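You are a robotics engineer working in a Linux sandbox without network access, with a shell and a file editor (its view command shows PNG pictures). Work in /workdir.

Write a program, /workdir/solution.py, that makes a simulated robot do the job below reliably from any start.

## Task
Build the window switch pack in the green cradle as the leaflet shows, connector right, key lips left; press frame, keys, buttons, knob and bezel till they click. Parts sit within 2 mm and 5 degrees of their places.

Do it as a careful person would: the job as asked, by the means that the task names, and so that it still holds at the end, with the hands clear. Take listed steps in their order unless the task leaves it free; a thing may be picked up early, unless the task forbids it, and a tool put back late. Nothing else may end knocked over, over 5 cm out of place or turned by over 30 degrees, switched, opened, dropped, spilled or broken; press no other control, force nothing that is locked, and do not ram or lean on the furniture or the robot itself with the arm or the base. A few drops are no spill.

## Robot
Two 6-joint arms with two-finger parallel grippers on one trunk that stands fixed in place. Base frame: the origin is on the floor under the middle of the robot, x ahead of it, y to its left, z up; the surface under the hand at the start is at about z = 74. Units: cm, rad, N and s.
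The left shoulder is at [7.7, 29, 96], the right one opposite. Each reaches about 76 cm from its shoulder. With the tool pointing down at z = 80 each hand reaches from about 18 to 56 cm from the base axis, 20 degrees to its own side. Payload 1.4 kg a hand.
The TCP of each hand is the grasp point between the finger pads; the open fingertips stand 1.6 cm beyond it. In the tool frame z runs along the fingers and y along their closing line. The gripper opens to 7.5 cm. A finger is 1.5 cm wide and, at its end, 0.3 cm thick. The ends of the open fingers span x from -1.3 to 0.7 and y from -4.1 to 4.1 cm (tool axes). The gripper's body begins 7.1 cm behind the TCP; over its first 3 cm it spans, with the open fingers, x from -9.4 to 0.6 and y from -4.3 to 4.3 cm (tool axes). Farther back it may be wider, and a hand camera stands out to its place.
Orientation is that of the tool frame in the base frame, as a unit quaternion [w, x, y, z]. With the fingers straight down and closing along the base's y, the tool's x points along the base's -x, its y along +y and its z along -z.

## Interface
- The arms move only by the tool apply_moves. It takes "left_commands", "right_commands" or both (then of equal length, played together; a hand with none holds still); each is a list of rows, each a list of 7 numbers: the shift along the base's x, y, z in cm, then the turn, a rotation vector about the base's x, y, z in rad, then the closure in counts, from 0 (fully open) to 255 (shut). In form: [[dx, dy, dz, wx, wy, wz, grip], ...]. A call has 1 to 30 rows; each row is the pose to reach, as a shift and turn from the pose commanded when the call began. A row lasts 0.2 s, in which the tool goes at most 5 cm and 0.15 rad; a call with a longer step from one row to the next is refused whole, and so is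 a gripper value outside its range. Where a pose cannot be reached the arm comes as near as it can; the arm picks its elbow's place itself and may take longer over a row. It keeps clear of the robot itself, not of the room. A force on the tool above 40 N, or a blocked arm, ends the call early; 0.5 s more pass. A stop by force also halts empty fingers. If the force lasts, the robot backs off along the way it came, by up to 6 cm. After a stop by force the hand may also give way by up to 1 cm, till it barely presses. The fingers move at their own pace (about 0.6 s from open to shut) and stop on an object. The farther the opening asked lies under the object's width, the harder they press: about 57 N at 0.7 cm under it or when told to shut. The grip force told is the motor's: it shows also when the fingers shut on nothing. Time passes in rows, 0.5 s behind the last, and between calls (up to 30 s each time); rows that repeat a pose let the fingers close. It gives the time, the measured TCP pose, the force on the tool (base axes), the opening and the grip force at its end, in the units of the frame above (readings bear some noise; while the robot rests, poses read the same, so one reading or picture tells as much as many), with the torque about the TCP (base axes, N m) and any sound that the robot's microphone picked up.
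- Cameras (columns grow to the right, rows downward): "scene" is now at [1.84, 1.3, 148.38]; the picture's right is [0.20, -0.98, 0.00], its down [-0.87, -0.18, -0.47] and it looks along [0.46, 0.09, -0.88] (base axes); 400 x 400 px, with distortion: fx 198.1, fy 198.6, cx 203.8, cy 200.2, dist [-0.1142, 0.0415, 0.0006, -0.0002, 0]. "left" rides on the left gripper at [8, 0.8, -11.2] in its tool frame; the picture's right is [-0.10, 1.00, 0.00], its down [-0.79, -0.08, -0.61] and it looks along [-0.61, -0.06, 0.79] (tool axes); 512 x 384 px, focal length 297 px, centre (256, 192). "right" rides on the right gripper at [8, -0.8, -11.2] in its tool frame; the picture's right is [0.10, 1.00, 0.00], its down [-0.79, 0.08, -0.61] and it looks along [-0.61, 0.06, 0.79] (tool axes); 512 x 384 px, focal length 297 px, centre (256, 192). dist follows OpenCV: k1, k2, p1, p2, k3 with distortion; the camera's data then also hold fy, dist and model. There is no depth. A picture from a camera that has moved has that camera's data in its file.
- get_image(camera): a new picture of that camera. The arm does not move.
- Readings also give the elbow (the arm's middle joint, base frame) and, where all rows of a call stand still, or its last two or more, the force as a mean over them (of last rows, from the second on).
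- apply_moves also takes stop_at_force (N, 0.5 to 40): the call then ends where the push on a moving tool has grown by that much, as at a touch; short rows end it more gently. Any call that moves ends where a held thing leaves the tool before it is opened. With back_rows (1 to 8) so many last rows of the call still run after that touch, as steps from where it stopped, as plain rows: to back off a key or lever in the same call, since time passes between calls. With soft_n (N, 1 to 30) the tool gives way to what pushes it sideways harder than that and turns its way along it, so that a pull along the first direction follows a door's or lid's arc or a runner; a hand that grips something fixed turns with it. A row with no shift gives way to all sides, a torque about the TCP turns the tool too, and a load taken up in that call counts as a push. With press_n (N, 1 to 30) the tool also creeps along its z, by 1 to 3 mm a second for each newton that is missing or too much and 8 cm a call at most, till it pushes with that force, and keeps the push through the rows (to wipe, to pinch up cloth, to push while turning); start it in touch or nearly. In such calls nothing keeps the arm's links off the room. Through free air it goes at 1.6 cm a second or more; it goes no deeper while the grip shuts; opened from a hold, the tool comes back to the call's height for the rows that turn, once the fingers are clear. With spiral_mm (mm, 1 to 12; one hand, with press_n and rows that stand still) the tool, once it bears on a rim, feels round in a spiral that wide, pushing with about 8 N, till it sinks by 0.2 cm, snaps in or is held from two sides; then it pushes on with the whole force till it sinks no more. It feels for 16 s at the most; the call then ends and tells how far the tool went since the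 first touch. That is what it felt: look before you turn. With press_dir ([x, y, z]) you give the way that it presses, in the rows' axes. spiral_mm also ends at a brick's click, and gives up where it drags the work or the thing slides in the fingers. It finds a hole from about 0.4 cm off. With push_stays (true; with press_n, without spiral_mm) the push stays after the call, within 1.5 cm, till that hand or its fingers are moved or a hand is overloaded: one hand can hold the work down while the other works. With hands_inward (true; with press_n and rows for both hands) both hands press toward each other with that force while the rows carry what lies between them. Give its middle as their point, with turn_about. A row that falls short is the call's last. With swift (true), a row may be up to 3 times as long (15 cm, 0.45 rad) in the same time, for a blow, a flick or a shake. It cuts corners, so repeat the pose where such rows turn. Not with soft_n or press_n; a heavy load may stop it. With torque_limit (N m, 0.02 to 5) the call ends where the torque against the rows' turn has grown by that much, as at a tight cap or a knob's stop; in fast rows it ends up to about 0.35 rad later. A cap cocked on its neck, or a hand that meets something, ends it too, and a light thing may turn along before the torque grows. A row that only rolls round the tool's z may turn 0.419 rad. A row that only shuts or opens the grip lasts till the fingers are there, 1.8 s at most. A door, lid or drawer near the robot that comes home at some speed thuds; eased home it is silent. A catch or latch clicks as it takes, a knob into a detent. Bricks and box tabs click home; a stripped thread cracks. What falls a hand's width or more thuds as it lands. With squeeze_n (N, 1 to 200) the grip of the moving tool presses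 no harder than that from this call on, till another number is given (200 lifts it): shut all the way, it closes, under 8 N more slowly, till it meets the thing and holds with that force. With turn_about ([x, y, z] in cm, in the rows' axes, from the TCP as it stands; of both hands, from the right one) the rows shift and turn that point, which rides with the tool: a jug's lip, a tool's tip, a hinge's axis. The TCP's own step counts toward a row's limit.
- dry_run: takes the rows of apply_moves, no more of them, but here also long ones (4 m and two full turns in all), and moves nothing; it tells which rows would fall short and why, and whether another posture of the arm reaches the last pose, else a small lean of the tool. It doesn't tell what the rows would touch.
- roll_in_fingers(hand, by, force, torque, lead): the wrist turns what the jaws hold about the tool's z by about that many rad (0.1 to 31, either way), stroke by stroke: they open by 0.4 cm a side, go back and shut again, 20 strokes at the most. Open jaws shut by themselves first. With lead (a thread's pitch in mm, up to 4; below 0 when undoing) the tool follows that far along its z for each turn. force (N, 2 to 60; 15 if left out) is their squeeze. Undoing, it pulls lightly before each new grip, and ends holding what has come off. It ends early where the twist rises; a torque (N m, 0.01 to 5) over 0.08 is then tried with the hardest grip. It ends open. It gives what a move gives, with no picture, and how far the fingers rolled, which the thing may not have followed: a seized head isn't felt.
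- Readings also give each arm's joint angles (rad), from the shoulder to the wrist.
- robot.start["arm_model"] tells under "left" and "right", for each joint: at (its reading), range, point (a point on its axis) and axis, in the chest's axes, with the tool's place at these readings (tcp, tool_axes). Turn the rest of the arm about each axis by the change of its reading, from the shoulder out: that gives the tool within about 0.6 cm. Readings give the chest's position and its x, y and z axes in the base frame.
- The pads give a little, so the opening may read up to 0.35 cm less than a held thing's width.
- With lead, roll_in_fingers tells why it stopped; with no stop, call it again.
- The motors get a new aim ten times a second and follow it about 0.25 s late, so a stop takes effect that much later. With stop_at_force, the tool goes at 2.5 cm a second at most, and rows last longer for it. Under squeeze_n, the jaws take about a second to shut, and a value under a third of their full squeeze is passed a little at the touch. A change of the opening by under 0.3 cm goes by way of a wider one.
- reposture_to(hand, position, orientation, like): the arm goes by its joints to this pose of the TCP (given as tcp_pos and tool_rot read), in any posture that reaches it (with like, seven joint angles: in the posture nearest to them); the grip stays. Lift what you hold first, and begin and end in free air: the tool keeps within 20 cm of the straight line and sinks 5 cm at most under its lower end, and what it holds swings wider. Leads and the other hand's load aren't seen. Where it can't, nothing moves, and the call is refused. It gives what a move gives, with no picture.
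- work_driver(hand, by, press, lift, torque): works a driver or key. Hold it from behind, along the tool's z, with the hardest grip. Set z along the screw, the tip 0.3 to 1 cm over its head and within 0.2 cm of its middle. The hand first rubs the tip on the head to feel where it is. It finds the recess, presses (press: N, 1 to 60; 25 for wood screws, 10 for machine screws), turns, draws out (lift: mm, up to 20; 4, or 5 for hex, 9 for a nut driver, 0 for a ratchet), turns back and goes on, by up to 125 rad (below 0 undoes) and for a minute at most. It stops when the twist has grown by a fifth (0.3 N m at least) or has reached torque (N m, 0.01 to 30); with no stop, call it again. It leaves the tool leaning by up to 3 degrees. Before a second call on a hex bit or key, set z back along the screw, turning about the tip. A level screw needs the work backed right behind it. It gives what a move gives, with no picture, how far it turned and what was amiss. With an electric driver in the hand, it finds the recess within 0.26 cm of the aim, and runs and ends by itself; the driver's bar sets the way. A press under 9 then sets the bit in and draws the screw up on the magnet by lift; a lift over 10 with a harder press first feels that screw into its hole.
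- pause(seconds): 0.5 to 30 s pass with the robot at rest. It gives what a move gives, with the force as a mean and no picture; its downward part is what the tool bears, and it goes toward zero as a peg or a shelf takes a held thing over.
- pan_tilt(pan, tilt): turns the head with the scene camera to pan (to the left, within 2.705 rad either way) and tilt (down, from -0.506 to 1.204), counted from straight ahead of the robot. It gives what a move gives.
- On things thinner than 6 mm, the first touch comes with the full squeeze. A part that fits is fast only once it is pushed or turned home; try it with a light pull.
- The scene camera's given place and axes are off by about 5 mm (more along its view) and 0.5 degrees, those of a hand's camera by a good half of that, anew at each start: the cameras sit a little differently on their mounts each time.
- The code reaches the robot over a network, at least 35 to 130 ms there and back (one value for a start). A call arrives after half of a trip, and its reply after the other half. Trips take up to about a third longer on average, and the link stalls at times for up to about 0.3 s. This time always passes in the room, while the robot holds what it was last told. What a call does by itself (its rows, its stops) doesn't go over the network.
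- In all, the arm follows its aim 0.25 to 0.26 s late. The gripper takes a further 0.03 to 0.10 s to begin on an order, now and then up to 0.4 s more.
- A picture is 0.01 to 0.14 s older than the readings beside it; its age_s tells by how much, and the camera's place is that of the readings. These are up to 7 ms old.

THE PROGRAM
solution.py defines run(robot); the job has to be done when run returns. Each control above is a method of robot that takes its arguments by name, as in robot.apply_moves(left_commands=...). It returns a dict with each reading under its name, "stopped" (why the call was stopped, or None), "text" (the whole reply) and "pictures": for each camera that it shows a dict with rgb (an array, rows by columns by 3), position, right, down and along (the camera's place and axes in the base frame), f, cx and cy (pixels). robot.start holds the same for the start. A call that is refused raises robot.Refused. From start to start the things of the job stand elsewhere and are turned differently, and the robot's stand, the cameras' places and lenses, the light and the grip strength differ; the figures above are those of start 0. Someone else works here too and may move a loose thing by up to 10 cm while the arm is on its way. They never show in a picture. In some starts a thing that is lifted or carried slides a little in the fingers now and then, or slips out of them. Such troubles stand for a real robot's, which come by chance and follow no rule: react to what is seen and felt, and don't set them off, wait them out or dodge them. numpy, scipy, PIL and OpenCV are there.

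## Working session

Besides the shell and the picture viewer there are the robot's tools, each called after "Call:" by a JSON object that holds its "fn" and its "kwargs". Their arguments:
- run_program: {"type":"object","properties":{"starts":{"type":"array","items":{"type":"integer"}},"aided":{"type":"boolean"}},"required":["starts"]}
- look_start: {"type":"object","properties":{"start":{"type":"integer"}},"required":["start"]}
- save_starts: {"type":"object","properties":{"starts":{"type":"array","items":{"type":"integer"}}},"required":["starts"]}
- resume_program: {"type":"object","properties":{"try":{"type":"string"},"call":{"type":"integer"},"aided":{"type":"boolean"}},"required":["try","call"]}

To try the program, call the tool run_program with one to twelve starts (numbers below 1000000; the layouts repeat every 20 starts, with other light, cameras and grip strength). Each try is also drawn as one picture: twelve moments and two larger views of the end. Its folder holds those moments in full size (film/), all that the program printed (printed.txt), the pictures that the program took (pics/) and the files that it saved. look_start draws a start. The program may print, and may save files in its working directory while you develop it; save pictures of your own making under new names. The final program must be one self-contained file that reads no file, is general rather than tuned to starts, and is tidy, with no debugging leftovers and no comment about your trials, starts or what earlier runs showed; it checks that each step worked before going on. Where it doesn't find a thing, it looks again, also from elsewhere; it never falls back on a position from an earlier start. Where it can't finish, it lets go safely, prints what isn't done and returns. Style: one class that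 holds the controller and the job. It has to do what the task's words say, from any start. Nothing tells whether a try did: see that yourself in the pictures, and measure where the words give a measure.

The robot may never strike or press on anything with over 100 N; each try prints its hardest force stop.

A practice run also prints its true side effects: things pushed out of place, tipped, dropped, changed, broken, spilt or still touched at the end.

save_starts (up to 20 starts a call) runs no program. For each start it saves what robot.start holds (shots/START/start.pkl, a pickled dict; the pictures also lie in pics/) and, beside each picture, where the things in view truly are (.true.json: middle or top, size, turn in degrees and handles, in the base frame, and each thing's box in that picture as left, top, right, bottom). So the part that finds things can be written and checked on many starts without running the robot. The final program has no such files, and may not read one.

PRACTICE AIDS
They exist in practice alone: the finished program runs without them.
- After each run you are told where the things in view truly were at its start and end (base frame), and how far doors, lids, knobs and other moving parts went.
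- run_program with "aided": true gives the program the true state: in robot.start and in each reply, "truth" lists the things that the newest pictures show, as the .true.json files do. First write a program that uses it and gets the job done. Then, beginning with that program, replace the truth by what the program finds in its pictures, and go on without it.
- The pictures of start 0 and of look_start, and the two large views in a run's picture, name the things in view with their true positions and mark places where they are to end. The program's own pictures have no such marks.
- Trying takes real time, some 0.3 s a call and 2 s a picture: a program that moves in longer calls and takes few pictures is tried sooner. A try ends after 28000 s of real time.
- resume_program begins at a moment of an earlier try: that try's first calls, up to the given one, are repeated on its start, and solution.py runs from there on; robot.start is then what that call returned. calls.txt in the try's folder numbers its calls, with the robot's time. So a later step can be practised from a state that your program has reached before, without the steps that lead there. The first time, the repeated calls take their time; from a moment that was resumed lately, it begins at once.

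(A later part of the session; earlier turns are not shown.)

```bash
cd /workdir/dev; cat src/c_vis.py src/d_find.py
```

```text
# ------------------------------------------------------------------------------------- fitting shapes to pictures

def project(view, points, camera=None):
    """Pixels and depths of points given in the base frame."""
    camera = world(view) if camera is None else camera
    local = (points - camera[:3, 3]) @ camera[:3, :3]
    return local[..., :2] / np.maximum(local[..., 2:], 0.1) * view.focal + view.centre, local[..., 2]


def rays(view, pixels):
    flat = (np.asarray(pixels) - view.centre) / view.focal
    return np.concatenate([flat, np.ones_like(flat[..., :1])], -1) @ world(view)[:3, :3].T


def on_plane(view, pixels, height):
    origin, way = world(view)[:3, 3], rays(view, pixels)
    return origin + way * (height - origin[2]) / np.minimum(way[..., 2:], -1e-3)


def sample(image, pixels):
    grid = np.asarray(pixels, np.float32).reshape(len(pixels), -1, 2)
    values = cv2.remap(image, grid, None, cv2.INTER_LINEAR, borderMode=cv2.BORDER_REPLICATE)
    return values.reshape(pixels.shape[:-1] + image.shape[2:])


def cast(view, things, pixels):
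    """What the pixels should show: depth, colour and the index of the thing (-1 for the mat)."""
    camera, ways = world(view), rays(view, pixels)
    depth, owner = np.full(len(pixels), 1e3), np.full(len(pixels), -1)
    colour = np.tile(np.float32(MAT), (len(pixels), 1))
    u, v = pixels[:, 0].copy(), pixels[:, 1].copy()
    first, last = pixels.min(0), pixels.max(0)
    for index, thing in enumerate(things):
        place = world(thing)
        seen_from = inverse(place) @ camera
        box, ahead = project(view, box_corners(thing.shape), seen_from)
        if ahead.max() < 1 or (box.min(0) > last).any() or (box.max(0) < first).any():
            continue
        for part in thing.shape.solids:
            outline = project(view, part.corners, seen_from)[0]
            (u0, v0), (u1, v1) = outline.min(0), outline.max(0)
            near = np.flatnonzero((u >= u0) & (u <= u1) & (v >= v0) & (v <= v1))
            if not len(near):
                continue
            normals = part.normals @ place[:3, :3].T
            slope = normals @ ways[near].T + 1e-12
            reach = (part.levels - part.normals @ seen_from[:3, 3])[:, None] / slope
            entries = np.where(slope < 0, reach, 0)
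            entry = entries.max(0)
            hit = (entry > 0) & (entry < np.where(slope > 0, reach, 1e3).min(0)) & (entry < depth[near])
            shade = 0.58 + 0.42 * np.maximum(normals[entries[:, hit].argmax(0), 2], -0.4)
            near = near[hit]
            depth[near], owner[near], colour[near] = entry[hit], index, shade[:, None] * part.colour
    return depth, colour, owner


GLARE = 0.1  # pixels by which a bright face looks larger than it is
ACROSS = np.arange(-3.25, 3.3, 0.5)
WINDOW = np.arange(-4, 4.1, 0.5)
SPREAD = np.exp(-0.5 * ((WINDOW[:, None] - ACROSS[1:] + 0.25) / 1.1) ** 2).astype(np.float32) * 0.181


def probes(view, thing, scene, most=260):
    """The visible pieces of a thing's edges, each with the run of colour that is expected across it."""
    place = world(thing)
    mids, spans = thing.shape.mids, thing.shape.spans
    pixel, depth = project(view, moved(place, mids))
    along = project(view, moved(place, mids + spans / 2))[0] - project(view, moved(place, mids - spans / 2))[0]
    normal = unit(along[:, ::-1] * (1, -1))
    keep = np.flatnonzero((depth > 2) & (norm(along) > 1.2) & (sample(view.usable, pixel) > 0.99))
    things = [thing] + [other for other in scene if other is not thing]
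    if len(keep):
        sides = pixel[keep, None] + normal[keep, None] * np.array([-0.1, 0.1])[:, None]
        far, colour, _ = cast(view, things, sides.reshape(-1, 2))
        in_front = np.abs(far.reshape(-1, 2).min(1) - depth[keep]) < 0.006 * depth[keep]
        keep = keep[in_front & (norm(colour[::2] - colour[1::2]) > 22)]
    if not len(keep):
        return None
    keep = keep[np.linspace(0, len(keep) - 1, min(most, len(keep))).astype(int)]
    line = pixel[keep, None] + normal[keep, None] * ACROSS[:, None]
    far, colour, owner = (a.reshape(len(keep), len(ACROSS), *a.shape[1:]) for a in cast(view, things, line.reshape(-1, 2)))
    steps = np.diff(colour, axis=1)
    foreign = np.where(far[:, 1:] < far[:, :-1], owner[:, 1:], owner[:, :-1]) != 0
    foreign[:, len(ACROSS) // 2 - 1] = False
    jump = steps[:, len(ACROSS) // 2 - 1]
    template = SPREAD @ steps
    strength = np.sqrt((template ** 2).sum((1, 2))) + 1e-3
    return Record(view=view, thing=thing, index=keep, points=mids[keep], pixel=pixel[keep], normal=normal[keep],
                  along=along[keep], jump=jump, template=template / strength[:, None, None], strength=strength,
                  crowding=(norm(steps) * foreign).sum(1) / (norm(jump) + 1))


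def match(probe, reach):
    """Looks for each piece of edge within reach pixels across it; notes where it lies and how well it agrees."""
    shifts = np.arange(-reach - 0.5, reach + 0.6, 0.5)
    across = np.arange(len(shifts) + len(WINDOW) + 5) * 0.5 + shifts[0] + WINDOW[0] - 1.5
    grid = (probe.pixel[:, None, None] + probe.normal[:, None, None] * across[:, None]
            + probe.along[:, None, None] * np.linspace(-0.32, 0.32, 5)[:, None, None])
    run = sample(probe.view.image, grid).mean(1)
    slope = ndimage.gaussian_filter1d(run, 1.2, axis=1, order=1, mode="nearest")[:, 3:-3]
    likeness = np.einsum("nsck,nkc->ns", sliding_window_view(slope, len(WINDOW), axis=1), probe.template)
    support = norm(probe.template)
    support = np.minimum(1, 5 * support / (support.max(1, keepdims=True) + 1e-9))
    energy = np.einsum("nsk,nk->ns", sliding_window_view((slope ** 2).sum(2), len(WINDOW), axis=1), support)
    score = likeness / np.sqrt(energy + (0.15 * probe.strength[:, None]) ** 2 + 6)
    peak = (likeness[:, 1:-1] >= likeness[:, :-2]) & (likeness[:, 1:-1] > likeness[:, 2:])
    score = np.where(peak, np.clip(score[:, 1:-1], 0, 1), 0)
    best = (score * (1 - 0.25 * (shifts[1:-1] / reach) ** 2)).argmax(1)
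    rows = np.arange(len(best))
    before, top, after = (likeness[rows, best + k] for k in range(3))
    probe.shift = shifts[best + 1] + np.clip(0.25 * (after - before) / np.maximum(2 * top - before - after, 1e-6), -0.25, 0.25)
    probe.shift += GLARE * np.tanh(probe.jump.mean(1) / 40)
    probe.score = score[rows, best]
    probe.target = probe.pixel + probe.normal * probe.shift[:, None]
    variance = 0.25 ** 2 + (3.0 / np.maximum(top, 0.1)) ** 2 + (0.8 * probe.crowding) ** 2 + (1 / norm(probe.along)) ** 2
    probe.weight = np.clip((probe.score - 0.4) / 0.35, 0, 1) / variance
    return probe


def slide(probe, reach):
    """Looks for all pieces of edge together, shifted by up to reach pixels in any direction."""
    view = probe.view
    if not hasattr(view, "slopes"):
        soft = cv2.GaussianBlur(view.image, (0, 0), 1.3)
        view.slopes = np.concatenate([cv2.Sobel(soft, -1, 1, 0), cv2.Sobel(soft, -1, 0, 1)], 2) / 8
        view.slopes *= (view.usable / np.sqrt((view.slopes ** 2).sum(2) + 30))[..., None]
    reach = int(reach)
    padded = np.pad(view.slopes, ((reach, reach), (reach, reach), (0, 0)))
    wanted = (probe.normal[:, :, None] * unit(probe.jump)[:, None]).reshape(-1, 6).astype(np.float32)
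    total = np.zeros((2 * reach + 1,) * 2)
    for (u, v), direction in zip(np.round(probe.pixel).astype(int), wanted):
        total += np.maximum(padded[v:v + 2 * reach + 1, u:u + 2 * reach + 1] @ direction, 0) ** 2
    rows, columns = np.mgrid[-reach:reach + 1, -reach:reach + 1]
    best = (total * (1 - 0.1 * (rows ** 2 + columns ** 2) / reach ** 2)).argmax()
    probe.target = probe.pixel + (columns.flat[best], rows.flat[best])
    probe.weight = np.full(len(wanted), 5 / len(wanted))
    return probe


def adjust(measured, free, tolerance):
    """Moves the free nodes so that the edges fall where they were found. Returns the information gained."""
    size = 6 * len(free)
    stiffness = np.concatenate([1 / np.square(item.sigma) for item in free])
    for scale in (4, 2, 1, 1):
        information, pull = np.zeros((size, size)), np.zeros(size)
        for probe in measured:
            camera, points = world(probe.view), moved(world(probe.thing), probe.points)
            pixel, depth = project(probe.view, points)
            miss = ((probe.target - pixel) * probe.normal).sum(1)
            slope = np.c_[probe.normal * probe.view.focal, -((pixel - probe.view.centre) * probe.normal).sum(1)]
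            slope = slope / depth[:, None] @ camera[:3, :3].T
            jacobian = np.zeros((len(miss), size))
            for k, item in enumerate(free):
                sign = among(item, lineage(probe.thing)) - among(item, lineage(probe.view))
                if sign:
                    place = world(item)
                    jacobian[:, 6 * k:6 * k + 3] = sign * slope @ place[:3, :3]
                    jacobian[:, 6 * k + 3:6 * k + 6] = sign * np.cross(points - place[:3, 3], slope) @ place[:3, :3]
            weight = probe.weight / (1 + (miss / (tolerance * scale)) ** 2) ** 2
            information += jacobian.T @ (jacobian * weight[:, None])
            pull += jacobian.T @ (miss * weight)
        drift = np.concatenate([offset(item.prior, item.local) for item in free])
        step = np.linalg.solve(information + np.diag(stiffness), pull - stiffness * drift)
        for item, change in zip(free, step.reshape(-1, 6)):
            item.local = item.local @ pose(change[:3], change[3:])
    return information


def fit(pairs, free, scene, reaches=(4, 2, 1.5)):
    """Fits the free nodes to the pictures. pairs lists (view, thing); a reach over 6 pixels is searched as a whole.

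    The result tells for each pair the share of its edges that were found, and how many there are in view.
    """
    result = Record(share=np.zeros(len(pairs)), count=np.zeros(len(pairs)), information=np.zeros((6 * len(free),) * 2))
    for reach in reaches:
        found = [probes(view, thing, scene) for view, thing in pairs]
        measured = [(slide if reach > 6 else match)(probe, reach) for probe in found if probe]
        if measured and free:
            result.information = adjust(measured, free, 50 if reach > 6 else 0.3 + 0.4 * reach)
    result.found = found
    for k, probe in enumerate(found):
        if probe:
            miss = ((probe.target - project(probe.view, moved(world(probe.thing), probe.points))[0]) * probe.normal).sum(1)
            probe.miss = miss
            worth = np.minimum(norm(probe.jump), 90) * np.minimum(norm(probe.along), 5)
            result.share[k] = np.average(np.clip((probe.score - 0.3) / 0.35, 0, 1) * np.exp(-(miss / 1.1) ** 4), weights=worth + 1e-6)
            result.count[k] = len(miss)
    return result


# ---------------------------------------------------------------------------------------------- finding the parts

def mat_coloured(image):
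    red, green, blue = (image[..., k] for k in range(3))
    return (blue > 1.45 * red + 5) & (green > red + 0.45 * (blue - red)) & (green < red + 0.88 * (blue - red))


def picture_view(picture, gains=None):
    """A picture as a node at the camera's given place, with its colours scaled so that the mat looks as it should."""
    image = picture["rgb"].astype(np.float32)
    centre = np.array([picture["cx"], picture["cy"]]) - 0.5
    usable = np.zeros(image.shape[:2], np.float32)
    usable[5:-5, 5:-5] = 1
    if picture.get("dist") is not None:
        lens = np.array([[picture["f"], 0, centre[0]], [0, picture["fy"], centre[1]], [0, 0, 1]])
        ideal = np.array([[picture["f"], 0, centre[0]], [0, picture["f"], centre[1]], [0, 0, 1]])
        image = cv2.undistort(image, lens, np.array(picture["dist"], float), None, ideal)
    small = cv2.resize(image, None, fx=0.25, fy=0.25, interpolation=cv2.INTER_AREA)
    mat = small[mat_coloured(small) & (small[..., 2] > 70)]
    if len(mat) > 150:
        low, high = np.percentile(mat[:, 2], (45, 90))
        gains = np.float32(MAT) / mat[(mat[:, 2] >= low) & (mat[:, 2] <= high)].mean(0)
        gains[0] = np.clip(np.sqrt(gains[0] * gains[1]), 0.9 * gains[1], 1.1 * gains[1])
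    elif gains is None:
        gains = np.ones(3, np.float32)
    axes = squared_up(np.array([picture["right"], picture["down"], picture["along"]]).T)
    return node(pose(picture["position"], axes), image=image * gains, gains=gains, focal=picture["f"], centre=centre,
                usable=usable)


def silhouettes(view, things, grow=0):
    mask = np.zeros(view.image.shape[:2], np.uint8)
    for thing in things:
        seen_from = inverse(world(thing)) @ world(view)
        for part in thing.shape.solids:
            pixels, depth = project(view, part.corners, seen_from)
            if depth.min() > 0.5:
                cv2.fillConvexPoly(mask, cv2.convexHull(np.round(pixels).astype(np.int32)), 1)
    return cv2.dilate(mask, np.ones((2 * grow + 1,) * 2, np.uint8)) > 0


def shadowed(view, centres, radii):
    """The pixels that spheres cover."""
    rows, columns = view.image.shape[:2]
    ways = unit(rays(view, np.stack(np.meshgrid(np.arange(1.5, columns, 4), np.arange(1.5, rows, 4)), -1)))
    sights = centres - world(view)[:3, 3]
    covered = (ways @ sights.T > np.sqrt(np.maximum(norm(sights) ** 2 - radii ** 2, 0))).any(2)
    return np.kron(covered, np.ones((4, 4), bool))


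def tints(colours):
    """Colours in terms that shadows change little: two of hue and one of brightness."""
    red, green, blue = (np.log(colours[..., k] + 25) for k in range(3))
    return np.stack([blue - red, 1.5 * (green - (red + blue) / 2), 0.25 * (red + green + blue) - 3.6], -1).astype(np.float32)


def top_view(shape, step):
    """The tints of a shape and a strip of mat around it, from above."""
    half = np.ceil((np.maximum(shape.high, -shape.low)[:2] + 0.6) / step).astype(int)
    columns, rows = np.meshgrid(*(np.arange(-3 * n - 1, 3 * n + 2) for n in half))
    view = node(pose((0, 0, 300), (np.pi, 0, 0)), focal=900 / step, centre=np.zeros(2))
    colour = cast(view, [node(np.eye(4), shape=shape)], np.c_[columns.ravel(), -rows.ravel()])[1]
    return tints(cv2.resize(colour.reshape(*rows.shape, 3), tuple(2 * half + 1), interpolation=cv2.INTER_AREA))


def flat_candidates(view, kinds, centre, radius, hidden, most=3, step=0.5):
    """Likely places and headings of large flat things, from the picture laid flat on the table."""
    line = np.arange(-radius, radius + step, step)
    grid = np.stack([*np.meshgrid(line, line), np.zeros((len(line),) * 2)], -1)
    source = np.dstack([tints(cv2.GaussianBlur(view.image, (0, 0), view.focal / 300)), view.usable * ~hidden])
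    templates = {kind: top_view(SHAPES[kind], step) for kind in kinds}
    found = {kind: [] for kind in kinds}
    for yaw in np.radians(np.arange(0, 180, 7.5)):
        sheet = pose((*centre[:2], TABLE + 1.2), (0, 0, yaw))
        pixels, depth = project(view, moved(sheet, grid))
        flat = sample(source, pixels) * (depth > 1)[..., None]
        squares = (flat[..., :3] ** 2).sum(2) * flat[..., 3]
        flat[..., :3] *= flat[..., 3:]
        for kind, template in templates.items():
            template = (template + template[::-1, ::-1]) / 2
            rows, columns = template.shape[0] // 2, template.shape[1] // 2
            kernel = np.dstack([-2 * template, (template ** 2).sum(2) - 0.2]) / template[..., 0].size
            cost = cv2.matchTemplate(flat, kernel, cv2.TM_CCORR)
            cost += cv2.blur(squares, template.shape[1::-1])[rows:-rows, columns:-columns]
            for row, column in np.argwhere((cost == cv2.erode(cost, np.ones((9, 17)))) & (cost < -0.01)):
                found[kind].append((cost[row, column], sheet @ pose(grid[row + rows, column + columns])))
    for kind, places in found.items():
        found[kind] = []
        for _, place in sorted(places, key=lambda entry: entry[0]):
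            if len(found[kind]) < most and all(norm(place[:2, 3] - other[:2, 3]) > 3.5 for other in found[kind]):
                found[kind].append(place)
    return found



def surroundings(view, bench, hidden):
    """The mat's extent in the bench's frame, and the leaflet and the walls as things to keep clear of."""
    across, away = np.arange(-60, 60, 0.5), np.arange(-40, 64, 0.5)
    grid = np.stack([*np.meshgrid(across, away), np.zeros((len(away), len(across)))], -1)
    pixels = project(view, moved(world(bench), grid))[0]
    colours = sample(cv2.GaussianBlur(view.image, (0, 0), 0.7) * (view.usable * ~hidden)[..., None], pixels)
    mat = ndimage.binary_opening(mat_coloured(colours) & (colours[..., 2] > 70), np.ones((3, 3)))
    labels = ndimage.label(ndimage.binary_dilation(mat, iterations=4))[0]
    mat &= labels == np.bincount(labels[mat]).argmax()
    low, high = np.percentile(grid[mat][:, :2], (0.3, 99.7), axis=0)
    walls = [block(high[0] + 1, high[0] + 30, -90, 90, -1, 90, MAT), block(-90, 90, high[1] + 6, high[1] + 30, -1, 90, MAT)]
    things = [node(np.eye(4), bench, shape_of([wall], 50)) for wall in walls]

    paper = (colours.min(-1) > 95) & (colours[..., 0] > 0.85 * colours[..., 2]) & (grid[..., 1] > 8)
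    beyond = ndimage.uniform_filter1d(paper * 1.0, 30, axis=0, origin=-15)
    foot = paper & ~np.roll(paper, 1, 0) & np.roll(mat, 3, 0) & (beyond > 0.3)
    x, y = grid[foot & (grid[..., 1] < high[1] - 3)][:, :2].T
    lines = [(slope, level) for slope in np.arange(-0.3, 0.3, 0.015) for level in np.arange(40, 8, -0.25)]
    slope, level = max(lines, key=lambda line: np.exp(-((y - line[0] * x - line[1]) / 0.6) ** 2).sum())
    rows, columns = np.searchsorted(away, level + slope * across) + np.arange(1, 5)[:, None], np.arange(len(across))
    strip = (paper[rows, columns].any(0) * 1.0 - mat[rows[-1], columns]) * (across > low[0]) * (across < high[0])
    middle = across[np.convolve(strip, np.ones(84), "same").argmax()]
    stand = pose((middle, level + slope * middle, 0), (0, 0, np.arctan(slope))) @ pose(turn=(-0.5, 0, 0))
    return np.array([low, high]), [node(stand, bench, SHAPES["leaflet"])] + things


def resting(kind, turn, middle):
    """Pose of a part that is turned so and lies on a surface, with its middle over the given point of it."""
    corners = box_corners(SHAPES[kind]) @ turn.T
    return pose(np.array(middle) - (*corners.mean(0)[:2], corners[:, 2].min()), turn)


def leeway(local, shift, turn, rise=0.012, lean=0.004):
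    """Sigma, in a thing's own axes, for a thing that may shift and turn on the surface that it lies on."""
    upright = np.abs(local[2, :3]) > 0.7
    return np.r_[np.where(upright, rise, shift), np.where(upright, turn, lean)]


def surprises(view, scene):
    """For each pixel, how far its colour is from what the known things and the mat would show there."""
    rows, columns = view.image.shape[:2]
    pixels = np.stack(np.meshgrid(np.arange(0.5, columns, 2), np.arange(0.5, rows, 2)), -1)
    depth, colour, _ = cast(view, scene, pixels.reshape(-1, 2))
    expected, seen = tints(colour.reshape(rows // 2, columns // 2, 3)), tints(cv2.pyrDown(view.image))
    misses = []
    for shift in itertools.product((-1, 0, 1), repeat=2):
        miss = seen - np.roll(expected, shift, (0, 1))
        miss[..., 2] -= np.clip(miss[..., 2], -0.35, 0.2)
        misses.append(norm(miss))
    depth = cv2.resize(depth.reshape(rows // 2, -1).astype(np.float32), (columns, rows), interpolation=cv2.INTER_NEAREST)
    return cv2.resize(np.min(misses, 0), (columns, rows)) * view.usable, depth


def colour_patches(view, surprise):
    """Unexplained patches of the picture in the colours of small parts: the kinds each may be, its pixel, its radius."""
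    red, green, blue = cv2.split(cv2.GaussianBlur(view.image, (0, 0), 0.8))
    tones = [(["pusher"], (red > 1.5 * blue + 10) & (red > 1.15 * green) & (green > 1.22 * blue)),
             (["red button"], (red > 1.45 * green + 5) & (green < 1.22 * blue)),
             (["green button"], (green > 1.5 * red + 5) & (green > 1.2 * blue)),
             (["blue button"], (blue > 1.45 * green + 12) & (green < red + 0.45 * (blue - red))),
             (["silver key", "black key", "knob"], (blue - red < 18 + 0.25 * red) & (red < 1.25 * blue + 5) & (green < 1.2 * blue + 5)
              | (np.maximum(np.maximum(red, green), blue) < 55))]
    patches = []
    for kinds, tone in tones:
        mask = cv2.morphologyEx((tone & (surprise > 0.17)).astype(np.uint8), cv2.MORPH_CLOSE, np.ones((3, 3)))
        thickness = cv2.GaussianBlur(cv2.distanceTransform(mask, cv2.DIST_L2, 3), (0, 0), 1)
        for _ in range(30):
            radius, pixel = cv2.minMaxLoc(thickness)[1::2]
            if radius < 1.6:
                break
            patches.append((kinds, np.array(pixel, float), radius))
            cv2.circle(thickness, pixel, int(1.9 * radius + 2), 0, -1)
    return patches


def colour_gain(view, surprise, thing, middle, slack=0):
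    """How much better the thing explains the picture than the scene without it does (cm2), and its mean colour error.

    With slack, it is tried up to that many mm to each side of the sight line through middle; the best shift is given too.
    """
    camera = world(view)
    sight = middle - camera[:3, 3]
    right = unit(np.cross(camera[:3, 1], sight))
    lens = node(pose(camera[:3, 3], np.array([right, np.cross(unit(sight), right), unit(sight)]).T),
                focal=10 * norm(sight), centre=np.zeros(2))
    half = int(5 * norm(thing.shape.high - thing.shape.low)) + 2
    line = np.arange(-half - slack, half + slack + 1.0)
    grid = np.stack(np.meshgrid(line, line), -1)
    pixels = project(view, camera[:3, 3] + rays(lens, grid))[0]
    seen, usable = tints(sample(view.image, pixels)), sample(view.usable, pixels)
    _, colour, owner = cast(lens, [thing], grid[slack:len(line) - slack, slack:len(line) - slack].reshape(-1, 2))
    inside = (owner == 0).reshape(2 * half + 1, -1).astype(np.float32)
    model = tints(colour).reshape(*inside.shape, 3)
    error = cv2.matchTemplate(np.dstack([-2 * seen, np.ones_like(usable), (seen ** 2).sum(2)]) * usable[..., None],
                              np.dstack([model, (model ** 2).sum(2), np.ones_like(inside)]) * inside[..., None], cv2.TM_CCORR)
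    gain = cv2.matchTemplate(np.minimum(sample(surprise, pixels), 0.5) * np.float32(0.8), inside, cv2.TM_CCORR) - error
    row, column = np.unravel_index(gain.argmax(), gain.shape)
    way = rays(lens, np.array([column - slack, row - slack], float))
    return gain[row, column] / 100, error[row, column] / (inside.sum() + 1), way * sight[2] / way[2] - sight
```

```bash
cd /workdir/dev; cat src/e_kin.py src/f_move.py
```

```text
# ------------------------------------------------------------------------------------------------------ kinematics

TURNING = [0, 1, 3, 4, 5, 6]
STRETCHED = np.array([0, 0, np.pi / 2, 0, np.pi / 2, 0])
STIFFNESS = np.array([8000.0, 8000, 8000, 1000, 1000, 1000])  # N cm per rad
FRICTION = np.array([50, 65, 70, 9, 9, 10.5])  # N cm, without load
BACKLASH = np.array([2.9, 1.2, 0.4, 0.9, 1.1, 1.1]) / 1000
FLEX = np.array([0, 0.5, 0, 7, 4, 0]) / 1000  # rad per N m, unseen by the motors


def chain(links, joints):
    """Pose of the tool, and a point and the axis of each joint."""
    place, points, axes = np.eye(4), np.empty((6, 3)), np.empty((6, 3))
    for k, (point, axis, angle) in enumerate(zip(links.points, links.axes, joints - links.at)):
        points[k], axes[k] = moved(place, point), place[:3, :3] @ axis
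        turn = rotation(axis * angle)
        place = place @ pose(point - turn @ point, turn)
    return place @ links.tool, points, axes


def jacobian(links, joints, point):
    _, points, axes = chain(links, joints)
    return np.vstack([np.cross(axes, point - points).T, axes.T])


def arm_links(model, chest):
    """The arm's description, with the lengths that its closed inverse needs."""
    links = Record(at=np.array(model["at"])[TURNING], points=np.array(model["point"])[TURNING] + chest,
                   axes=unit(np.array(model["axis"])[TURNING]), limits=np.array(model["range"])[TURNING],
                   tool=pose(np.array(model["tcp"]) + chest, squared_up(np.array(model["tool_axes"]).T)))
    tool, points, axes = chain(links, STRETCHED)
    forearm = points[3] - points[2]
    links.base = np.array([*points[0, :2], points[1, 2]])
    links.signs = np.sign([axes[0, 2], axes[4, 2], axes[5, 0]])
    links.shoulder, links.upper = points[1, 0] - points[0, 0], points[2, 2] - points[1, 2]
    links.fore, links.crook = norm(forearm), np.arctan2(forearm[2], forearm[0])
    links.wrist = points[4, 0] - points[3, 0]
    links.pivot = moved(inverse(tool), (points[4, 0], points[3, 1], points[3, 2]))
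    return links


def solve_joints(links, tools):
    """Joint angles for one tool pose or many, and how far (rad) they stay from the limits; negative if out of reach."""
    pivot = tools[..., :3, :3] @ links.pivot + tools[..., :3, 3] - links.base
    azimuth = np.arctan2(pivot[..., 1], pivot[..., 0])
    cos, sin = np.cos(azimuth)[..., None], np.sin(azimuth)[..., None]
    outward, sideways = cos * tools[..., 0, :3] + sin * tools[..., 1, :3], cos * tools[..., 1, :3] - sin * tools[..., 0, :3]
    dip = np.arctan2(-tools[..., 2, 2], outward[..., 2])
    hinge = np.sin(dip)[..., None] * outward + np.cos(dip)[..., None] * tools[..., 2, :3]
    ahead = norm(pivot[..., :2]) - links.shoulder - links.wrist * np.cos(dip)
    above = pivot[..., 2] + links.wrist * np.sin(dip)
    stretch = (ahead ** 2 + above ** 2 - links.upper ** 2 - links.fore ** 2) / (2 * links.upper * links.fore)
    bend = np.arccos(np.clip(stretch, -1, 1))
    lean = np.arctan2(ahead, above) - np.arctan2(links.fore * np.sin(bend), links.upper + links.fore * np.cos(bend))
    joints = np.stack([links.signs[0] * azimuth, lean, bend + links.crook, dip + np.pi / 2 - lean - bend - links.crook,
                       np.pi / 2 + links.signs[1] * np.arcsin(np.clip(sideways[..., 2], -1, 1)),
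                       links.signs[2] * np.arctan2(hinge[..., 1], -hinge[..., 0])], -1)
    slack = np.minimum(joints - links.limits[:, 0], links.limits[:, 1] - joints).min(-1)
    return joints, np.minimum(slack, bend - 0.2 - np.maximum(stretch - 1, 0))


def weight_torques(links, joints):
    """Rough torque (N m) that the arm's own weight puts on each joint."""
    tool, points, axes = chain(links, joints)
    torques = np.zeros(6)
    for carriers, mass, centre in ((2, 1.3, points[2]), (3, 0.9, points[3]), (4, 0.5, moved(tool, links.pivot)),
                                   (6, 0.8, moved(tool, (-4, 0, -10)))):
        lever = centre - points[:carriers]
        torques[:carriers] += 0.0981 * mass * (axes[:carriers, 1] * lever[:, 0] - axes[:carriers, 0] * lever[:, 1])
    return torques


def tool_turn(yaw, pitch):
    """Fingers down, the camera looking along yaw, then the fingertips swung forward by pitch."""
    return rotation((0, 0, yaw)) @ rotation((0, np.pi - pitch, 0))



def arm_spheres(links, tools, joints):
    """Centres and radii of spheres that cover the arm and its hand."""
    azimuth, lean, dip = links.signs[0] * joints[..., 0], joints[..., 1:2], joints[..., 1:4].sum(-1, keepdims=True) - np.pi / 2
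    outward, up = np.stack([np.cos(azimuth), np.sin(azimuth), 0 * azimuth], -1), np.array([0, 0, 1])
    elbow = links.base + (links.shoulder + links.upper * np.sin(lean)) * outward + links.upper * np.cos(lean) * up
    wrist = carried(tools, links.pivot[None])[..., 0, :] - links.wrist * (np.cos(dip) * outward - np.sin(dip) * up)
    forearm = elbow[..., None, :] + np.linspace(0, 1, 6)[:, None] * (wrist - elbow)[..., None, :]
    return np.concatenate([carried(tools, HAND_SPHERES[:, :3]), forearm], -2), np.r_[HAND_SPHERES[:, 3], [5.0] * 6]


def finger_points(gap):
    """Points on the outside of both fingers, in the tool frame."""
    return np.vstack([(FINGER_SKIN + (0, gap / 2, 0)) * (1, side, 1) for side in BOTH])


def distance_to(things, points):
    """Distance from each point to the nearest of the things' bounding boxes; negative inside."""
    nearest = np.full(points.shape[:-1], 99.0)
    for thing in things:
        low, high = thing.shape.low, thing.shape.high
        beyond = np.abs(moved(inverse(world(thing)), points) - (low + high) / 2) - (high - low) / 2
        nearest = np.minimum(nearest, norm(np.maximum(beyond, 0)) + np.minimum(beyond.max(-1), 0))
    return nearest


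def eased(length):
    """Fractions of a way in steps of at most 1 / length, with a gentle start and end."""
    speeds = np.r_[0.5, np.ones(int(max(length - 0.35, 0))), 0.6, 0.25] if length > 0.4 else np.array([0.7, 0.3])
    return np.cumsum(speeds) / speeds.sum()


def line_between(start, end, step):
    change = offset(start, end)
    return np.array([start @ pose(change[:3] * part, change[3:] * part)
                     for part in eased(max(norm(change[:3]) / step, norm(change[3:]) / 0.12))])


# --------------------------------------------------------------------------------------------------------- the job

OPEN = 7.5
NARROW = 0.6
CRUISE = TABLE + 5.5
HAND_SIGMA = np.array([0.06, 0.06, 0.06, 0.003, 0.003, 0.003])  # how far a calibrated hand strays from its readings


class Setback(Exception):
    """A step did not work out; the job looks again and tries anew."""


class SwitchPackBuilder:
    """Drives both arms by what the cameras show, and builds the pack."""

    def __init__(self, robot):
        self.robot = robot
        self.arms = []
        for name in ("left", "right"):
            links = arm_links(robot.start["arm_model"][name], np.round(robot.start["chest position"]))
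            self.arms.append(Record(name=name, links=links, opening=OPEN, held=None, adrift=True, gains=None,
                                    zero=np.zeros(6), lead=np.zeros(6), trim=np.eye(4), drag=np.zeros((2, 6)), views=[]))
        self.note(robot.start)
        for arm in self.arms:
            arm.aim = chain(arm.links, arm.joints)[0]
            arm.mount = node(inverse(arm.aim) @ picture_view(robot.start["pictures"][arm.name]).local,
                             sigma=[0.2, 0.2, 0.4, 0.003, 0.003, 0.003])
        self.bench = self.cradle = self.mat = self.doubt = None
        self.room = [node(np.eye(4), shape=SHAPES["chest"])]
        self.things, self.sightings = [], []
        self.random = np.random.default_rng(0)

    # ------------------------------------------------------------------------------------------------------ moving

    def other(self, arm):
        return self.arms[arm is self.arms[0]]

    def note(self, reply):
        """Takes in the readings. The joint angles are rounded, so they are trimmed to the finer position."""
        self.reply = reply
        for arm in self.arms:
            joints, tcp = np.array(reply[arm.name + "_joint angles"])[TURNING], np.array(reply[arm.name + "_tcp_pos"])
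            lever = jacobian(arm.links, joints, tcp)[:3]
            miss = tcp - chain(arm.links, joints)[0][:3, 3]
            arm.joints = joints + lever.T @ np.linalg.solve(lever @ lever.T + 100 * np.eye(3), miss)
            arm.gap = reply[arm.name + "_finger_gap"]

    def tool(self, arm):
        """Where the hand truly is, as far as is known."""
        joints = arm.joints + arm.zero + FLEX * weight_torques(arm.links, arm.joints) - BACKLASH * arm.lead
        return chain(arm.links, joints)[0] @ arm.trim

    def readings_for(self, arm, tool):
        joints = solve_joints(arm.links, tool @ inverse(arm.trim))[0] - arm.zero
        return joints - FLEX * weight_torques(arm.links, joints)

    def reach(self, arm, tools):
        """Joint angles for true tool poses, how far they stay from their limits, and the elbow's bend."""
        joints, slack = solve_joints(arm.links, tools)
        joints = joints - arm.zero
        limits = np.minimum(joints - arm.links.limits[:, 0], arm.links.limits[:, 1] - joints).min(-1)
        return joints, np.where(slack > -0.1, limits, -1), joints[..., 2] - arm.links.crook

    def friction(self, arm, joints):
        """How far each joint trails its aim."""
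        return (FRICTION + 15 * np.abs(weight_torques(arm.links, joints))) / STIFFNESS

    def send(self, arm, aims, **options):
        """Sends aims for the joints, one a row, with more rows between them where a step would be too long."""
        poses, last = [], solve_joints(arm.links, arm.aim)[0]
        lowest = np.maximum(arm.links.limits[:, 0] + 0.01, np.where(np.arange(6) == 2, arm.links.crook + 0.15, -9))
        for aim in np.clip(aims, lowest, arm.links.limits[:, 1] - 0.01):
            step = offset(chain(arm.links, last)[0], chain(arm.links, aim)[0])
            count = int(max(norm(step[:3]) / 4.7, norm(step[3:]) / 0.143)) + 1
            poses += [chain(arm.links, last + (aim - last) * (k + 1) / count)[0] for k in range(count)]
            last = aim
        for batch in np.array_split(poses, (len(poses) + 29) // 30):
            rows = [[*map(float, goal[:3, 3] - arm.aim[:3, 3]), *map(float, rotvec(goal[:3, :3] @ arm.aim[:3, :3].T)),
                     round(255 * (1 - arm.opening / OPEN))] for goal in batch]
            self.note(self.robot.apply_moves(**{arm.name + "_commands": rows}, **options))
            arm.aim = batch[-1]
            if self.reply["stopped"] or any("out of reach" in key for key in self.reply):
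                arm.aim, arm.adrift = chain(arm.links, arm.joints)[0], True
                raise Setback(f"the {arm.name} arm stopped short: {self.reply['stopped']}")

    def anchor(self, arm):
        """Rows count from the last aim; this sets that aim to a known pose."""
        arm.aim, arm.adrift = chain(arm.links, arm.joints)[0], False
        turn = rotvec(arm.aim[:3, :3])
        quaternion = [np.cos(norm(turn) / 2), *unit(turn) * np.sin(norm(turn) / 2)]
        self.note(self.robot.reposture_to(hand=arm.name, position=arm.aim[:3, 3].tolist(), orientation=[*map(float, quaternion)],
                                          like=self.reply[arm.name + "_joint angles"]))

    def follow(self, arm, tools, rest=1, **options):
        """Leads the hand through true poses; each joint is aimed ahead by what its friction holds it back."""
        aims, last, lead = [], arm.joints - BACKLASH * arm.lead, arm.lead
        for tool in tools:
            joints = self.readings_for(arm, tool)
            lead = np.clip(lead + (joints - last) / 0.002, -1, 1)
            aims.append(joints + lead * (BACKLASH + self.friction(arm, joints) + np.where(lead > 0, *arm.drag)))
            last = joints
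        self.send(arm, aims + aims[-1:] * rest, **options)
        arm.lead = lead
        return last + BACKLASH * lead - arm.joints

    def glide(self, arm, target, step=0.45):
        """A slow straight move through free air. What it falls short by tunes the next ones."""
        start = arm.joints
        short = self.follow(arm, line_between(self.tool(arm), target, step))
        change = 0.15 * np.clip(short * arm.lead, -0.01, 0.01) * (np.abs(arm.joints - start) > 0.012)
        arm.drag += [change * (arm.lead > 0), change * (arm.lead < 0)]

    def nudge(self, arm, steps):
        """Turns single joints by a few mrad with a short pulse, while friction holds the others."""
        way, friction = np.sign(steps), self.friction(arm, arm.joints)
        lead = np.where(way != 0, 0.8 * way, np.clip(arm.lead, -0.8, 0.8))
        steps = steps + BACKLASH * (lead - arm.lead)
        hold = arm.joints + lead * friction * (0.6, 0, 0, 0.25, 0.6, 0.6)
        pulse = arm.joints + way * (friction + (np.abs(steps) - (0.0008, 0, 0, 0.0027, 0.0005, 0.0003)) / 0.42)
        self.send(arm, [hold, np.where(way != 0, pulse, hold), hold + steps])
        arm.lead = lead

    def settle(self, arm, target, point, measure, tries=8):
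        """Nudges the light joints until the hand is at the target; returns what is left, as a share of what is allowed.

        measure turns the shift of the point (tool frame) and the turn of the hand into such shares.
        """
        scatter, light = np.array([1.5, 0, 0, 2.5, 1.7, 1.7]) / 1000, [0, 3, 4, 5]
        choices = [list(some) for count in range(1, 5) for some in itertools.combinations(light, count)]
        for left in range(tries, -1, -1):
            tool = self.tool(arm)
            miss = measure @ np.r_[moved(target, point) - moved(tool, point), rotvec(target[:3, :3] @ tool[:3, :3].T)]
            if norm(miss) < 1 or not left:
                break
            lever = measure @ jacobian(arm.links, arm.joints, moved(tool, point))
            best, steps = 0.95 * miss @ miss, np.zeros(6)
            for some in choices:
                part = lever[:, some]
                turns = np.clip(np.linalg.solve(part.T @ part + 600 * np.eye(len(some)), part.T @ miss), -0.018, 0.018)
                cost = norm(miss - part @ turns) ** 2 + 0.15 * ((part * scatter[some]) ** 2).sum() + 600 * turns @ turns
                if cost < best:
                    best, steps = cost, np.eye(6)[:, some] @ turns
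            if not steps.any():
                break
            self.nudge(arm, steps)
        return norm(miss)

    def clearance(self, arm, tools, with_other=True):
        """How far the arm and its hand stay from the room and from the other arm, for each tool pose."""
        centres, radii = self.outline(arm, tools)
        gap = distance_to(self.room, centres) - radii
        if with_other:
            others, other_radii = self.outline(self.other(arm), self.tool(self.other(arm)))
            gap = np.minimum(gap, (norm(centres[..., None, :] - others) - other_radii).min(-1) - radii - 1.5)
        return gap.min(-1)

    def outline(self, arm, tools):
        centres, radii = arm_spheres(arm.links, tools, solve_joints(arm.links, tools)[0])
        half = max(arm.opening, arm.gap) / 2
        fingers = np.array([(x, side * half, z) for side in BOTH for x, z in ((-0.3, 0.6), (-1.4, -1.8), (-2.6, -4.4))])
        return np.concatenate([centres, carried(tools, fingers)], -2), np.r_[radii, [0.9, 1.8, 2.6] * 2]

    def route(self, arm, target, height):
        """Poses from where the hand is: up to the height, across, and down to the target."""
        points = finger_points(max(arm.opening, arm.gap))
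        if arm.held:
            points = np.vstack([points, moved(arm.held.local, box_corners(arm.held.shape))])

        def lifted(tool):
            return raised(tool, max(0, height - moved(tool, points)[:, 2].min()))

        start = self.tool(arm)
        first, last = lifted(start), lifted(target)
        ends = solve_joints(arm.links, np.array([first, last]))[0]
        turns = [chain(arm.links, ends[0] + (ends[1] - ends[0]) * part)[0] for part in np.linspace(0, 1, 6)]
        length = max(norm(last[:3, 3] - first[:3, 3]) / 4.2, sum(norm(offset(a, b)[3:]) for a, b in zip(turns, turns[1:])) / 0.125)
        across = []
        for part in eased(length):
            swung = chain(arm.links, ends[0] + (ends[1] - ends[0]) * part)[0]
            straight = lifted(pose(first[:3, 3] + (last[:3, 3] - first[:3, 3]) * part, swung[:3, :3]))
            across.append(straight if solve_joints(arm.links, straight)[1] > 0.05 else lifted(swung))
        up = list(line_between(start, first, 2.5)) if first[2, 3] > start[2, 3] + 0.3 else []
        down = list(line_between(last, target, 1.5)) if last[2, 3] > target[2, 3] else []
        return up, across, down

    def travel(self, arm, target, insist=False):
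        """Takes the hand to a pose through free air; the other arm makes way if need be."""
        if arm.adrift:
            start = self.tool(arm)
            if start[2, 3] < CRUISE + 1:
                self.follow(arm, line_between(start, raised(start, CRUISE + 2 - start[2, 3]), 1.5))
            self.anchor(arm)
        for last_try in (insist, True):
            routes = [self.route(arm, target, CRUISE + extra) for extra in (0, 6, 14)]
            gaps = [min(self.clearance(arm, np.array(across + down)).min(), 1) for _, across, down in routes]
            best = np.argmax(np.array(gaps) - (0, 0.2, 0.4))
            if last_try or gaps[best] > min(self.clearance(arm, np.array(sum(routes[best][1:], [])), False).min(), 1) - 0.5:
                break
            self.withdraw(self.other(arm))
        self.follow(arm, sum(routes[best], []), 2)

    def withdraw(self, arm):
        """Folds the arm back in front of its shoulder."""
        self.travel(arm, pose(arm.links.base + (21, 0, 5), tool_turn(0, 0.1)), insist=True)

    def vantages(self, arm, point, distances, pixels, pitches):
        """Tool poses within reach from which the hand's camera shows the point at one of the pixels."""
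        sights = np.array([moved(arm.mount.local, unit(np.array([column - 256, row - 192, 297.0])) * distance)
                           for distance, (column, row) in itertools.product(distances, pixels)])
        turns = [tool_turn(*angles) for angles in itertools.product(np.radians(np.arange(-150, 151, 15)), np.radians(pitches))]
        tools = np.array([pose(point - turn @ sight, turn) for turn in turns for sight in sights])
        _, slack, bend = self.reach(arm, tools)
        tools = tools[(slack > 0.1) & (bend > 0.45) & (tools[:, 2, 3] > CRUISE + 1.5)]
        return tools[self.clearance(arm, tools, False) > 2] if len(tools) else tools
```

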